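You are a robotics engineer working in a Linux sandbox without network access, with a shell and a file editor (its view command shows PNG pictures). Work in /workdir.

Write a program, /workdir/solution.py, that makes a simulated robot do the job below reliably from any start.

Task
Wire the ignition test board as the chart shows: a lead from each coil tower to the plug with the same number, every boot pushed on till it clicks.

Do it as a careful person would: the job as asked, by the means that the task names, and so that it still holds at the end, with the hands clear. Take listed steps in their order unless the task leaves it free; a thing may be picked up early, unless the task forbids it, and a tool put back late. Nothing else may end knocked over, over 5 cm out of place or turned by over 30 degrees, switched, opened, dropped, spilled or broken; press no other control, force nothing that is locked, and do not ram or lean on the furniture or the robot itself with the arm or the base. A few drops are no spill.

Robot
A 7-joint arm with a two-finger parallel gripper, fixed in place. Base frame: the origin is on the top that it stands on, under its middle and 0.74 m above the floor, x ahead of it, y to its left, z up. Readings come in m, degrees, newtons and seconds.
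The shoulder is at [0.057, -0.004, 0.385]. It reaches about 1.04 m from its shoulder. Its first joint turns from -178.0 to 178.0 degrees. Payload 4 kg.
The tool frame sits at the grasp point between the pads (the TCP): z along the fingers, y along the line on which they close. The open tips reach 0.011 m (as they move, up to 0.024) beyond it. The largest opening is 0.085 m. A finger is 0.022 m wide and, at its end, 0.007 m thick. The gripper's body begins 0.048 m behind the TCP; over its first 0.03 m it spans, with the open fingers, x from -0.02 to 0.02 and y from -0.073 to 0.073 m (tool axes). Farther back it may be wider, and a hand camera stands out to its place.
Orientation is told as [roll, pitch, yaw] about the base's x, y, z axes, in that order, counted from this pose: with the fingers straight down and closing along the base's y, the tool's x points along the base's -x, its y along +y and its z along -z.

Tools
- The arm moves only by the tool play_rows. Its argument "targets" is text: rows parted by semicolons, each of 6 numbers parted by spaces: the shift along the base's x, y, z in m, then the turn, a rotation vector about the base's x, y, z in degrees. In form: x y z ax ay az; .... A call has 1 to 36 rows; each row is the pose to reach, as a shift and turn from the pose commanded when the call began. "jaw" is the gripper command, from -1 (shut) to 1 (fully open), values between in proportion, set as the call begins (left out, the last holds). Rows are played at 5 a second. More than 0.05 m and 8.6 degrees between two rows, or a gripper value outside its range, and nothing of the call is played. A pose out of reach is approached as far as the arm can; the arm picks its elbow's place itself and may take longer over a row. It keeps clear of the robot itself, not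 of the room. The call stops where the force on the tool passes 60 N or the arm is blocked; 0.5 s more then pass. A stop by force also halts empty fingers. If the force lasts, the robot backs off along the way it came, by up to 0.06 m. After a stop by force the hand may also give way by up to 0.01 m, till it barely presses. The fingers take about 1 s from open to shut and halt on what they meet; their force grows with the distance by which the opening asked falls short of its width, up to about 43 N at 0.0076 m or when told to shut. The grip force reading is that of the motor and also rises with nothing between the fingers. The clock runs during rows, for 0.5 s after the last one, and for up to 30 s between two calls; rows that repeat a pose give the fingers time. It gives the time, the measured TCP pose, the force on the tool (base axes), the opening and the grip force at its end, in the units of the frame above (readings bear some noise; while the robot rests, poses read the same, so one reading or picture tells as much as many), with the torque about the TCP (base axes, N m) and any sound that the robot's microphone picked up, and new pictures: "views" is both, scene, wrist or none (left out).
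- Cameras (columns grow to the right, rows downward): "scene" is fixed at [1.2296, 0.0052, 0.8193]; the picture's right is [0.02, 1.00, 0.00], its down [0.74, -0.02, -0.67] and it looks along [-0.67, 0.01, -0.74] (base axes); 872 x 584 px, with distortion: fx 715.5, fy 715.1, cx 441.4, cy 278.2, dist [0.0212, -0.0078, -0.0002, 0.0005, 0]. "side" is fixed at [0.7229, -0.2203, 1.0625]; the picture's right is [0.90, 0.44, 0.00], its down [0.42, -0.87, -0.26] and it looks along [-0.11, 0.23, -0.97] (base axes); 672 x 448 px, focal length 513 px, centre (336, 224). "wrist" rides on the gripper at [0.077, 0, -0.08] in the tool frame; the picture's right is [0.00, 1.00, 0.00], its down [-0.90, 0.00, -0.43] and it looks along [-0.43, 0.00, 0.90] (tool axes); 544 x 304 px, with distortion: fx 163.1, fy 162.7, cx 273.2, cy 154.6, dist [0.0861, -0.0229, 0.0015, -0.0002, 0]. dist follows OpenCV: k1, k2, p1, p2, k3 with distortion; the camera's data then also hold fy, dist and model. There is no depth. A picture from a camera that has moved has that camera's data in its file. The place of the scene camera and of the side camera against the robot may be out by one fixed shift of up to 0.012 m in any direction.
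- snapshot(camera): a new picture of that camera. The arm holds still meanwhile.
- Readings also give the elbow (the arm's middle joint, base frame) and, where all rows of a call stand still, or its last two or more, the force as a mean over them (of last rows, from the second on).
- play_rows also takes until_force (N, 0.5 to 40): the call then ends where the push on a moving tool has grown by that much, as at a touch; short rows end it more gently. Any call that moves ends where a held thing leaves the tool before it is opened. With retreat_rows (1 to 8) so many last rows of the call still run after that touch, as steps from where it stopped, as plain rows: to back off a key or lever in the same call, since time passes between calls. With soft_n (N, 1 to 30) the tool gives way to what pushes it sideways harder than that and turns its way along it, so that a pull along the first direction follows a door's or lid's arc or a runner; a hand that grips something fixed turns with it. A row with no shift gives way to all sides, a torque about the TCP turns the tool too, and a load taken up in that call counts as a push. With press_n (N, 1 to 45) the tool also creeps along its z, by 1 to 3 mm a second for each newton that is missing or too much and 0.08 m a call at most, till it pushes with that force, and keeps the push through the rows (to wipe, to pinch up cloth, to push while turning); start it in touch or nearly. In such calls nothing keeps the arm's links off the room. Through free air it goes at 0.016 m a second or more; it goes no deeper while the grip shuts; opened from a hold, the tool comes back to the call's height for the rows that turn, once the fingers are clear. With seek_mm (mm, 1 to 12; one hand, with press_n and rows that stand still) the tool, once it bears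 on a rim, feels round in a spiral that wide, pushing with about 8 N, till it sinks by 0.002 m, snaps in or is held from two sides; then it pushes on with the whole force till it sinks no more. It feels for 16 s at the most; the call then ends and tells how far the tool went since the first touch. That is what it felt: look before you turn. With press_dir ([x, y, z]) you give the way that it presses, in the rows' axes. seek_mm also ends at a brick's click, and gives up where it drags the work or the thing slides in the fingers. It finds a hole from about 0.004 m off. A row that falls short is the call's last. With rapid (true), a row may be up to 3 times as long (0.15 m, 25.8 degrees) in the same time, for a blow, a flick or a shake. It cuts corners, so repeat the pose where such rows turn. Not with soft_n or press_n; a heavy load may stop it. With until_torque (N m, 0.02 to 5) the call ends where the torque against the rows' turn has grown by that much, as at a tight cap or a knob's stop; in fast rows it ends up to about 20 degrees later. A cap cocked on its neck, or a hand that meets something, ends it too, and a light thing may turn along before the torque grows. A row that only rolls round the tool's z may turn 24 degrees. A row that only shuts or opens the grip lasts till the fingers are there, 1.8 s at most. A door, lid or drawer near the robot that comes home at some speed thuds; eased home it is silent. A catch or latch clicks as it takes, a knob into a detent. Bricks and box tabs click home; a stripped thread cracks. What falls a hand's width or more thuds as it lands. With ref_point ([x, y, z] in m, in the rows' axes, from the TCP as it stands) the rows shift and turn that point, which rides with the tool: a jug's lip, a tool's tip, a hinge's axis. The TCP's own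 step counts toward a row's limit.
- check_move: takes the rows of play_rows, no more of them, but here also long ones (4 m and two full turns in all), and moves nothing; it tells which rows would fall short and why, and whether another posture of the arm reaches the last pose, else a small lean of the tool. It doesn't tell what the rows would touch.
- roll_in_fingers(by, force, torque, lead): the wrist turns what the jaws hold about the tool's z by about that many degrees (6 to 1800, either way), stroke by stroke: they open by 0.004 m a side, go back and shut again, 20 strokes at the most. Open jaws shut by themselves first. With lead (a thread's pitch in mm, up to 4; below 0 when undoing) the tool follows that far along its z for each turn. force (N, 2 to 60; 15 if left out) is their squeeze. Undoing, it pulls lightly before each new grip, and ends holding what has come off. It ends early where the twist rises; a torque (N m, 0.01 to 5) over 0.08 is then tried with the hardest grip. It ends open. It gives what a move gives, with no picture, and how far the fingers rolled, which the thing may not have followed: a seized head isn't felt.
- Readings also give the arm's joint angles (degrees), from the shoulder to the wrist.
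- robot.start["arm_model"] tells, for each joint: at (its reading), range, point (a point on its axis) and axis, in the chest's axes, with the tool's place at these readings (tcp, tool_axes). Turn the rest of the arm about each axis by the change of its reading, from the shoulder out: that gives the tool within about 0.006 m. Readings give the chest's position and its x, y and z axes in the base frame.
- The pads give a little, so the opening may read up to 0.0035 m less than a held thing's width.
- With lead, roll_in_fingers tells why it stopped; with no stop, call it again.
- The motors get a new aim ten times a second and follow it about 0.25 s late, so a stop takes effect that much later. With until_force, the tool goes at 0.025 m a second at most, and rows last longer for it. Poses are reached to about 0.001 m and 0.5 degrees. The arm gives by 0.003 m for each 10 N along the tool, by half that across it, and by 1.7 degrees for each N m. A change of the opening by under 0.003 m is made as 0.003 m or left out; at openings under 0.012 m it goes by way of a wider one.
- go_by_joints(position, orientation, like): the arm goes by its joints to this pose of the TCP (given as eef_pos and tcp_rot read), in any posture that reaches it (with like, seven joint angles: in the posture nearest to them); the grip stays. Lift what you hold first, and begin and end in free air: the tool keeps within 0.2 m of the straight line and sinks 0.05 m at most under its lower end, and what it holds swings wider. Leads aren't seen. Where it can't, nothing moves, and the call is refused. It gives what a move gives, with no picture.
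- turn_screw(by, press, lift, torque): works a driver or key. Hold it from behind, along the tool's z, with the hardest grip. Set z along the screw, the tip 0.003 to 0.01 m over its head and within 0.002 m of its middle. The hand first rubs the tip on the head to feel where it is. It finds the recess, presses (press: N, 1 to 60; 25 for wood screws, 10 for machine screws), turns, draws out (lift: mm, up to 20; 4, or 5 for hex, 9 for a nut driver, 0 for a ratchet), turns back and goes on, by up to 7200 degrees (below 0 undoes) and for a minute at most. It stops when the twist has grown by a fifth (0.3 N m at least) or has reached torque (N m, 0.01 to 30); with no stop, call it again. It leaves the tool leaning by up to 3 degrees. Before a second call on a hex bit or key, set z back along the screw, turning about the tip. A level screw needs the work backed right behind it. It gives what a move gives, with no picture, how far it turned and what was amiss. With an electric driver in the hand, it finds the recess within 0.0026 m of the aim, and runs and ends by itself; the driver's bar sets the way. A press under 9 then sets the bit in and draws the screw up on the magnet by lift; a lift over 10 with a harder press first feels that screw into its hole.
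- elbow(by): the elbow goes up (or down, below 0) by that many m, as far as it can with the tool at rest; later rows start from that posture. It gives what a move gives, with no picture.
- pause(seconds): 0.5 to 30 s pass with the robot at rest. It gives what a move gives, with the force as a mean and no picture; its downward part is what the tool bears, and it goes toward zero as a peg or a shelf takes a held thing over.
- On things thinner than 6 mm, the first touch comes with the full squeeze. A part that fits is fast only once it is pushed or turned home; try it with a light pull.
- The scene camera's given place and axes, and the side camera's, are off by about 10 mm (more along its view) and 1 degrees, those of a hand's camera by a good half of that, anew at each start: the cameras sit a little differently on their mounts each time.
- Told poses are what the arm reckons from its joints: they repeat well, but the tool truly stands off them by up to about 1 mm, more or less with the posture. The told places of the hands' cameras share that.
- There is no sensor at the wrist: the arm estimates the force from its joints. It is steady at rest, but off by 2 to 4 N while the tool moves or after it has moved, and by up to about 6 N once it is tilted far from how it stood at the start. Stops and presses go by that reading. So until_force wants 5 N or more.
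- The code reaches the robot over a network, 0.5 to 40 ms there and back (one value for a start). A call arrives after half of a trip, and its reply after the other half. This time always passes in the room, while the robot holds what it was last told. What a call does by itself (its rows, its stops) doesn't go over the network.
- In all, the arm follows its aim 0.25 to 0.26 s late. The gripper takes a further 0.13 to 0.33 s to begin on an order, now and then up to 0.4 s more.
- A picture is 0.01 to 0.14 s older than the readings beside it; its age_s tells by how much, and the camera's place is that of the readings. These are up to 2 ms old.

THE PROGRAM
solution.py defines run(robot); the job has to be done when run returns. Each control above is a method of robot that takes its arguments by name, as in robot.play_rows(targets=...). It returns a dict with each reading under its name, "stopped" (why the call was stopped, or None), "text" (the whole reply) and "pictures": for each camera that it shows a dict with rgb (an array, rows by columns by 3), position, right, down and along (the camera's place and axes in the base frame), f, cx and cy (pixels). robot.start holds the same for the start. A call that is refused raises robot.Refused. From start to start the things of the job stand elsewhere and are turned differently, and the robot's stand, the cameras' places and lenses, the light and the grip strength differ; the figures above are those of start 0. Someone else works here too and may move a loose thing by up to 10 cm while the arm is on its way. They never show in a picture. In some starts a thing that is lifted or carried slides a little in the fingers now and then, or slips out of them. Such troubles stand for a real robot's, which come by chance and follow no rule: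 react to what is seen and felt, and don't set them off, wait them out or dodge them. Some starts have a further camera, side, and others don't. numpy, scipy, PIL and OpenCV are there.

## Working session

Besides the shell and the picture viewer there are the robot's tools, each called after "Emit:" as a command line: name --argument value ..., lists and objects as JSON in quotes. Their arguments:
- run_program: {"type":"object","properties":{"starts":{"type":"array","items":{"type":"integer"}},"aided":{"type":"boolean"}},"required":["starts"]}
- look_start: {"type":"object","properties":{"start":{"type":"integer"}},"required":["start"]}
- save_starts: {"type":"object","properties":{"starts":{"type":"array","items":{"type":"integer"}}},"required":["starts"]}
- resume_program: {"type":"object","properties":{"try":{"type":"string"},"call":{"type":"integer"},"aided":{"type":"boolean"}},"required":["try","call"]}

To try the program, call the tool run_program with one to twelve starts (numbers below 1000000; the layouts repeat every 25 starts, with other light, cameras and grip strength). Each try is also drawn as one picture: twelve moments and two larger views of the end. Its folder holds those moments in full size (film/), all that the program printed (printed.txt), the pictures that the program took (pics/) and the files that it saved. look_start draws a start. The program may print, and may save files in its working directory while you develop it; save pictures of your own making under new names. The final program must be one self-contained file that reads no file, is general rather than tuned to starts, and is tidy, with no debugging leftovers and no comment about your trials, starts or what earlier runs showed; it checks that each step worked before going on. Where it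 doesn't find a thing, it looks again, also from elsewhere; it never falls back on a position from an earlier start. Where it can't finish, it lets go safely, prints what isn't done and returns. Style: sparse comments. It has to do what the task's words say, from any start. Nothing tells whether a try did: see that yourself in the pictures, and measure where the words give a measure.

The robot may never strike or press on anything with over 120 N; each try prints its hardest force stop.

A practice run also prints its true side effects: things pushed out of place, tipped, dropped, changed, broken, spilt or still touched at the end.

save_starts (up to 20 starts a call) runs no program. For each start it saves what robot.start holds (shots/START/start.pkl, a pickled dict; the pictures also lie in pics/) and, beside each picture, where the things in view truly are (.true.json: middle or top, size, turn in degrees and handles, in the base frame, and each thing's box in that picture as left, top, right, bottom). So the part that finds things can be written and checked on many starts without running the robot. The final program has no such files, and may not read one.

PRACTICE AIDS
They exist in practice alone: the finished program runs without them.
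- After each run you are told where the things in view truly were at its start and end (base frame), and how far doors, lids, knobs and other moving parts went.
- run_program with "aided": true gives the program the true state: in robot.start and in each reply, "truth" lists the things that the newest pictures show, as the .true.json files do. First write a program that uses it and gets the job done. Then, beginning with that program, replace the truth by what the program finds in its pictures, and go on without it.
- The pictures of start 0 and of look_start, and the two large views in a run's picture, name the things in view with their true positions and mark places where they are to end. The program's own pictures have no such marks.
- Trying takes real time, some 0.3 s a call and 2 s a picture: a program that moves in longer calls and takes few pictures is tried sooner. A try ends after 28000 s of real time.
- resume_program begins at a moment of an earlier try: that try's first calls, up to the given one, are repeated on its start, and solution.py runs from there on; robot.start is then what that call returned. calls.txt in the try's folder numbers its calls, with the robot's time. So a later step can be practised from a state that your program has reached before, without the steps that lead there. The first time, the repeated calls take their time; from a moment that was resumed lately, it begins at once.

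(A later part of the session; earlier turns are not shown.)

```bash
cd /workdir && wc -l src/* && cat src/1_geom.py src/2_arm.py
```

```text
  147 src/1_geom.py
  211 src/2_arm.py
  174 src/3_board.py
  220 src/4_leads.py
  242 src/5_world.py
  275 src/6_plan.py
  315 src/7_job.py
 1584 total
"""Wires the ignition test board: grey boots on the coil towers, black boots on the plugs."""
import itertools

import cv2
import numpy as np
from scipy import ndimage
from scipy.optimize import least_squares, minimize
from scipy.spatial import cKDTree
from scipy.spatial.transform import Rotation

UP = np.array([0.0, 0.0, 1.0])
TOOL_DOWN = np.diag([-1.0, 1.0, -1.0])

# Board frame: origin on the bench under the coil's middle, x along the rail, y toward the chart.
TOWERS = np.array([[x, y, 0.078] for y in (0.0285, -0.0285) for x in (-0.03, 0.03)])
PLUGS = np.array([[x, -0.1186, 0.079] for x in (-0.105, -0.035, 0.035, 0.105)])
BRASS = np.vstack([TOWERS, [0.1241, -0.002, 0.0235]])
PLATE = (-0.17, 0.17, -0.167, 0.073, 0.007)
RAIL = (-0.1336, 0.1336, -0.152, -0.1025, 0.03)
COIL = (-0.073, 0.073, -0.052, 0.052, 0.05)
COIL_EARS = (-0.087, 0.087, -0.014, 0.014, 0.042)
BLOCK = (0.104, 0.144, -0.0215, 0.018, 0.0195)
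STRAP = (0.118, 0.13, -0.1025, -0.0215, 0.01)
CHART_HALF_WIDTH, CHART_DEPTH, CHART_HEIGHT, CHART_LEAN = 0.21, 0.193, 0.265, np.radians(27)


class Unfinished(Exception):
    """The job cannot be carried on."""


def unit(v):
    v = np.asarray(v, float)
    return v / np.maximum(np.linalg.norm(v, axis=-1, keepdims=True), 1e-12)


def dot(a, b):
    return np.sum(a * b, axis=-1)


def norm(v):
    return np.linalg.norm(v, axis=-1)


def ramp(value, low, high):
    return np.clip((value - low) / (high - low), 0, 1)


def turn(rotvec):
    rotvec = np.asarray(rotvec, float)
    return Rotation.from_rotvec(rotvec.reshape(-1, 3)).as_matrix().reshape(rotvec.shape + (3,))


def rotvec_of(R):
    return Rotation.from_matrix(R.reshape(-1, 3, 3)).as_rotvec().reshape(R.shape[:-1])


def transposed(R):
    return np.swapaxes(R, -1, -2)


def apply(R, v):
    return (R @ np.asarray(v, float)[..., None])[..., 0]


def frame(z, x):
    z, x = np.broadcast_arrays(unit(z), x)
    x = unit(x - z * dot(z, x)[..., None])
    return np.stack([x, np.cross(z, x), z], axis=-1)


def heading(angle):
    angle = np.asarray(angle, float)
    return np.stack([np.cos(angle), np.sin(angle), np.zeros_like(angle)], axis=-1)


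def grid(*axes):
    return np.stack(np.meshgrid(*axes, indexing="ij"), axis=-1).reshape(-1, len(axes))


def sample(image, uv):
    """Bilinear values of an image at any array of pixel positions."""
    flat = np.asarray(uv, np.float32).reshape(-1, 2)
    padded = np.pad(flat, ((0, -len(flat) % 1024 or 1024), (0, 0))).reshape(-1, 1024, 2)
    out = cv2.remap(image, padded, None, cv2.INTER_LINEAR, borderMode=cv2.BORDER_REPLICATE)
    return out.reshape((-1,) + image.shape[2:])[:len(flat)].reshape(uv.shape[:-1] + image.shape[2:])


class Place:
    """A frame on the bench top."""

    def __init__(self, x, y, yaw):
        self.pose = np.array([x, y, yaw], float)
        self.origin = np.array([x, y, 0.0])
        self.yaw = yaw
        self.R = turn(UP * yaw)

    def to_base(self, points):
        return np.asarray(points, float) @ self.R.T + self.origin

    def to_local(self, points):
        return (np.asarray(points, float) - self.origin) @ self.R


class View:
    """A picture with its camera, optionally corrected for the camera's mounting error."""

    def __init__(self, picture, error=np.zeros(6)):
        self.picture = picture
        self.rgb = picture["rgb"]
        told = frame(picture["along"], np.asarray(picture["right"], float))
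        self.position = picture["position"] + told @ error[:3]
        self.R = told @ turn(error[3:])
        self.focal = np.array([picture["f"], picture.get("fy", picture["f"])])
        self.centre = np.array([picture["cx"], picture["cy"]])
        self.dist = np.asarray(picture.get("dist", np.zeros(5)), float)
        self.size = np.array(self.rgb.shape[1::-1])

    def project(self, points):
        """Pixel positions, and whether each lies in the picture."""
        local = (points - self.position) @ self.R
        depth = np.maximum(local[..., 2], 1e-3)
        x, y = local[..., 0] / depth, local[..., 1] / depth
        r2 = x * x + y * y
        ahead = (local[..., 2] > 0.02) & (r2 < 3.2)
        r2 = np.minimum(r2, 3.2)
        k1, k2, p1, p2, k3 = self.dist
        gain = 1 + r2 * (k1 + r2 * (k2 + r2 * k3))
        u = x * gain + 2 * p1 * x * y + p2 * (r2 + 2 * x * x)
        v = y * gain + 2 * p2 * x * y + p1 * (r2 + 2 * y * y)
        uv = np.clip(np.stack([u, v], axis=-1) * self.focal + self.centre, -5000, 5000)
        return uv, ahead & np.all((uv > 1) & (uv < self.size - 2), axis=-1)

    def sees(self, points):
        return self.project(points)

    def rays(self, uv):
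        K = np.array([[self.focal[0], 0, self.centre[0]], [0, self.focal[1], self.centre[1]], [0, 0, 1]])
        flat = np.asarray(uv, float).reshape(-1, 1, 2)
        xy = cv2.undistortPointsIter(flat, K, self.dist, None, None, (3, 30, 1e-6)).reshape(-1, 2)
        return np.column_stack([xy, np.ones(len(xy))]) @ self.R.T

    def on_level(self, uv, z):
        rays = self.rays(uv)
        return self.position + rays * (z - self.position[2]) / np.minimum(rays[:, 2:], -1e-3)

    def log_colour(self, blur):
        return np.log(cv2.GaussianBlur(self.rgb.astype(np.float32), (0, 0), blur) + 10)
CAMERA_AT = np.array([0.077, 0.0, -0.08])
CAMERA_AXES = np.column_stack([[0, 1, 0], unit([-0.9028, 0, -0.43]), unit([-0.43, 0, 0.9028])])
PAD_HALF_WIDTH = 0.011
FULL_OPENING = 0.085


def tip_reach(opening):
    return np.sqrt(0.0575 ** 2 - (opening / 2 - 0.0057) ** 2) - 0.033


def hand_spheres(opening):
    """Spheres (x, y, z, radius) in the tool frame that cover the hand and wrist."""
    side, tip = opening / 2, tip_reach(opening)
    joint = tip - 0.0445
    crank = np.array([0.058 + 0.1 * side, -0.062 - 0.5 * side])
    knuckle = np.array([side + 0.025, joint - 0.007])
    finger = [(x, side + 0.0035, tip - back, 0.0042) for x in (-0.008, 0.008) for back in (0.003, 0.012, 0.022, 0.032)]
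    finger += [(0, side + 0.0035, tip - 0.003, 0.0042), (0, side + 0.009, tip - 0.027, 0.008),
               (0, *(crank + knuckle) / 2, 0.012), (0, *crank, 0.013), (0, 0.04, -0.08, 0.016)]
    for x in (-1, 1):
        finger += [(0.01 * x, side + 0.011, joint, 0.01), (0.005 * x, *knuckle, 0.01),
                   (0.012 * x, 0.7 * side + 0.01, 0.7 * joint - 0.023, 0.009)]
    finger = np.array(finger)
    body = [(0, y, -0.066, 0.02) for y in (-0.018, 0, 0.018)]
    body += [(0, 0, -0.103, 0.04), (0, 0, -0.135, 0.042), (-0.041, 0, -0.087, 0.025), (-0.041, 0, -0.11, 0.025),
             (0.08, 0, -0.088, 0.022), (0.055, 0, -0.108, 0.014), (0.058, 0.023, -0.155, 0.027),
             (0.058, -0.023, -0.155, 0.027)]
    body += [(0, 0, z, 0.048) for z in (-0.175, -0.22, -0.265, -0.309)]
    return np.vstack([finger, finger * [1, -1, 1, 1], body])


def spheres_at(spheres, position, R):
    return spheres[:, :3] @ transposed(R) + position[..., None, :]


def zyz(R):
    return np.stack([np.arctan2(R[..., 1, 2], R[..., 0, 2]), np.arccos(np.clip(R[..., 2, 2], -1, 1)),
                     np.arctan2(R[..., 2, 1], -R[..., 2, 0])], axis=-1)


def flipped(angles):
    """The other set of z-y-z angles for the same turn."""
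    return (angles * [1, -1, 1] + [0, np.pi, 0]) % (2 * np.pi) - np.pi


class Kinematics:
    LINK_RADIUS = 0.05

    def __init__(self, start):
        model = start["arm_model"]
        axes, origin = np.array(start["chest axes"]).T, np.array(start["chest position"])
        self.at = np.radians(model["at"])
        self.low, self.high = np.radians(model["range"]).T
        self.points = np.array(model["point"]) @ axes.T + origin
        self.axes = unit(np.array(model["axis"]) @ axes.T)
        self.tcp = axes @ model["tcp"] + origin
        self.tool = frame(axes @ model["tool_axes"][2], axes @ model["tool_axes"][0])
        self.cross = np.array([np.cross(np.eye(3), axis) for axis in self.axes])
        tcp, self.tool_at_zero, points, _ = self.forward(np.zeros(7))
        self.shoulder = np.r_[points[0, :2], points[1, 2]]
        self.upper, self.lower, self.hand = np.diff([points[1, 2], points[3, 2], points[5, 2], tcp[2]])

    def forward(self, q):
        """Tool position and axes, and each joint's point and axis."""
        angle = (q - self.at)[..., None, None]
        steps = np.eye(3) + np.sin(angle) * self.cross + (1 - np.cos(angle)) * (self.cross @ self.cross)
        R, shift = np.broadcast_to(np.eye(3), q.shape[:-1] + (3, 3)), 0
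        points, axes = [], []
        for i in range(7):
            points.append(R @ self.points[i] + shift)
            axes.append(R @ self.axes[i])
            R = R @ steps[..., i, :, :]
            shift = points[-1] - R @ self.points[i]
        return R @ self.tcp + shift, R @ self.tool, np.stack(points, -2), np.stack(axes, -2)

    def follow(self, q, position, R, rounds=3):
        """The postures nearest to q that reach the poses, and what is left of the error."""
        for step in range(rounds + 1):
            tcp, tool, points, axes = self.forward(q)
            error = np.concatenate([position - tcp, 0.3 * rotvec_of(R @ transposed(tool))], -1)
            if step == rounds:
                return q, norm(error)
            J = np.concatenate([np.cross(axes, tcp[..., None, :] - points), 0.3 * axes], -1)
            J_inverse = J @ np.linalg.inv(transposed(J) @ J + 1e-4 * np.eye(6))
            inward = 0.15 * (np.maximum(self.low + 0.2 - q, 0) - np.maximum(q - self.high + 0.2, 0))
            change = inward + apply(J_inverse, error - apply(transposed(J), inward))
            change /= np.maximum(1, np.abs(change).max(-1, keepdims=True) / 0.25)
            q = np.clip(q + change, self.low + 0.02, self.high - 0.02)

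    def postures(self, position, R):
        """Postures for each pose over a range of elbow places, with their strain; infinite where out of reach."""
        swing = np.radians([0, -12, 12, -25, 25, -40, 40, -55, 55])
        reach = position - self.hand * R[..., 2] - self.shoulder
        length = norm(reach)
        a, b = self.upper, self.lower
        bend = np.arccos(np.clip((length ** 2 - a * a - b * b) / (2 * a * b), -1, 1))
        lean = np.arccos(reach[..., 2] / length) - np.arctan2(b * np.sin(bend), a + b * np.cos(bend))
        sideways = np.array([0.0, 1.0, 0.0])
        upper = turn(np.arctan2(reach[..., 1], reach[..., 0])[..., None] * UP) @ turn(lean[..., None] * sideways)
        upper = turn(swing[:, None] * unit(reach)[..., None, :]) @ upper[..., None, :, :]
        lower = upper @ turn(bend[..., None] * sideways)[..., None, :, :]
        shoulder = zyz(upper)
        shoulder = np.where(np.abs(shoulder[..., 2:]) > 2.0, flipped(shoulder), shoulder)
        wrist = zyz(transposed(lower) @ (R @ self.tool_at_zero.T)[..., None, :, :])
        wrist = np.where((np.abs(wrist[..., :1]) > 1.7) & (wrist[..., 1:2] < 0.45), flipped(wrist), wrist)
        bends = np.broadcast_to(bend[..., None, None], shoulder.shape[:-1] + (1,))
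        q = np.concatenate([shoulder * [1, 1, -1], bends, wrist * [-1, 1, -1]], -1)
        return q, self.strain(q) + 0.4 * swing ** 2

    def strain(self, q):
        """Grows toward the joint limits, the stretched arm and the straight wrist."""
        room = np.minimum(q - self.low, self.high - q)
        room[..., 3::2] = np.minimum(q[..., 3::2] - [0.2, -0.65], room[..., 3::2])
        cost = (np.maximum(0.45 - room, 0) ** 2).sum(-1) * 6 + 0.1 * q[..., 2] ** 2 + 0.03 * q[..., 4] ** 2
        cost += 0.7 * ramp(q[..., 5], 0.5, 0.1)
        return np.where(room.min(-1) > 0.06, cost, np.inf)

    def link_points(self, q):
        points = self.forward(q)[2]
        share = np.array([0.0, 0.2, 0.4, 0.6, 0.8])[:, None]
        elbow = points[..., 3:4, :]
        return np.concatenate([elbow + share * (points[..., 5:6, :] - elbow),
                               elbow + share[1:3] * (points[..., 1:2, :] - elbow)], -2)


def straight(poses, step=0.03, angle=6.0):
    """Positions and axes in even steps through the given poses, without the first."""
    positions, axes = [], []
    for (p0, R0), (p1, R1) in zip(poses, poses[1:]):
        rotvec = rotvec_of(R1 @ R0.T)
        count = int(max(1, np.ceil(norm(p1 - p0) / step), np.ceil(np.degrees(norm(rotvec)) / angle)))
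        share = np.arange(1, count + 1)[:, None] / count
        positions.append(p0 + share * (p1 - p0))
        axes.append(turn(share * rotvec) @ R0)
    return np.concatenate(positions), np.concatenate(axes)


class Arm:
    """Moves the robot and keeps track of the commanded pose."""

    def __init__(self, robot):
        self.robot = robot
        self.kin = Kinematics(robot.start)
        self.clicks = 0
        self.note(robot.start)

    def note(self, reply):
        self.position = np.array(reply["eef_pos"])
        self.R = Rotation.from_euler("xyz", reply["tcp_rot"], degrees=True).as_matrix() @ TOOL_DOWN
        self.aim = self.position, self.R
        self.q = np.radians(reply["joint angles"])
        self.force = np.array(reply["contact_force"])
        self.opening = reply["grip_width"]
        heard = " ".join(line for line in reply["text"].splitlines() if line.startswith("heard"))
        self.clicks += "snap" in heard or "click" in heard

    def play(self, positions, axes, **options):
        """Plays the poses as rows; False where the arm was stopped or fell short."""
        for first in range(0, len(positions), 36):
            p, R = positions[first:first + 36], axes[first:first + 36]
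            rows = np.hstack([p - self.aim[0], np.degrees(rotvec_of(R @ self.aim[1].T))])
            reply = self.robot.play_rows(targets=";".join(" ".join(f"{v:.5f}" for v in row) for row in rows), **options)
            self.note(reply)
            if reply["stopped"] or "out of reach" in reply["text"]:
                return False
            if norm(self.force) > 10:
                self.aim = p[-1], R[-1]
        return True

    def move(self, position, R=None, step=0.03, angle=6.0, **options):
        return self.play(*straight([self.aim, (position, self.aim[1] if R is None else R)], step, angle), **options)

    def set_opening(self, opening):
        self.play(np.tile(self.aim[0], (6, 1)), np.tile(self.aim[1], (6, 1, 1)),
                  jaw=float(np.clip(2 * opening / FULL_OPENING - 1, -1, 1)))

    def by_joints(self, q):
        position, R = self.kin.forward(q)[:2]
        angles = Rotation.from_matrix(R @ TOOL_DOWN).as_euler("xyz", degrees=True)
        try:
            reply = self.robot.go_by_joints(position=position.tolist(), orientation=angles.tolist(),
                                            like=np.degrees(q).tolist())
        except self.robot.Refused:
            return False
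        self.note(reply)
        return not reply["stopped"]

    def run(self, way, step=0.045, angle=8.0):
        """Follows a line of postures, and goes back along it where something holds the hand."""
        fine = np.concatenate([np.linspace(a, b, 8, endpoint=False) for a, b in zip(way, way[1:])] + [way[-1:]])
        positions, axes = self.kin.forward(fine)[:2]
        effort = np.maximum(norm(np.diff(positions, axis=0)) / step,
                            np.degrees(norm(rotvec_of(axes[1:] @ transposed(axes[:-1])))) / angle)
        effort = np.r_[0, np.cumsum(effort)] / 0.85
        marks = np.searchsorted(effort, np.linspace(0, effort[-1], int(effort[-1]) + 2) - 1e-9)
        poses = list(zip(positions[marks], axes[marks]))
        done = 0
        for part in np.array_split(np.arange(1, len(marks)), len(marks) // 22 + 1):
            moved = self.play(*straight([self.aim] + [poses[i] for i in part], 0.048, 8.4))
            if norm(self.force) > 18:
                done += np.argmin(norm(positions[marks[part]] - self.position))
                self.play(*straight([self.aim] + poses[done::-1], 0.03, 6))
                return False
            done = part[-1]
            drifted = np.abs(self.q - fine[marks[done]]).max() > 0.6
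            if not moved or (drifted and not self.by_joints(fine[marks[done]])):
                return False
        return norm(self.position - positions[-1]) < 0.012

    def snapshot(self, camera):
        return self.robot.snapshot(camera=camera)["pictures"][camera]
```

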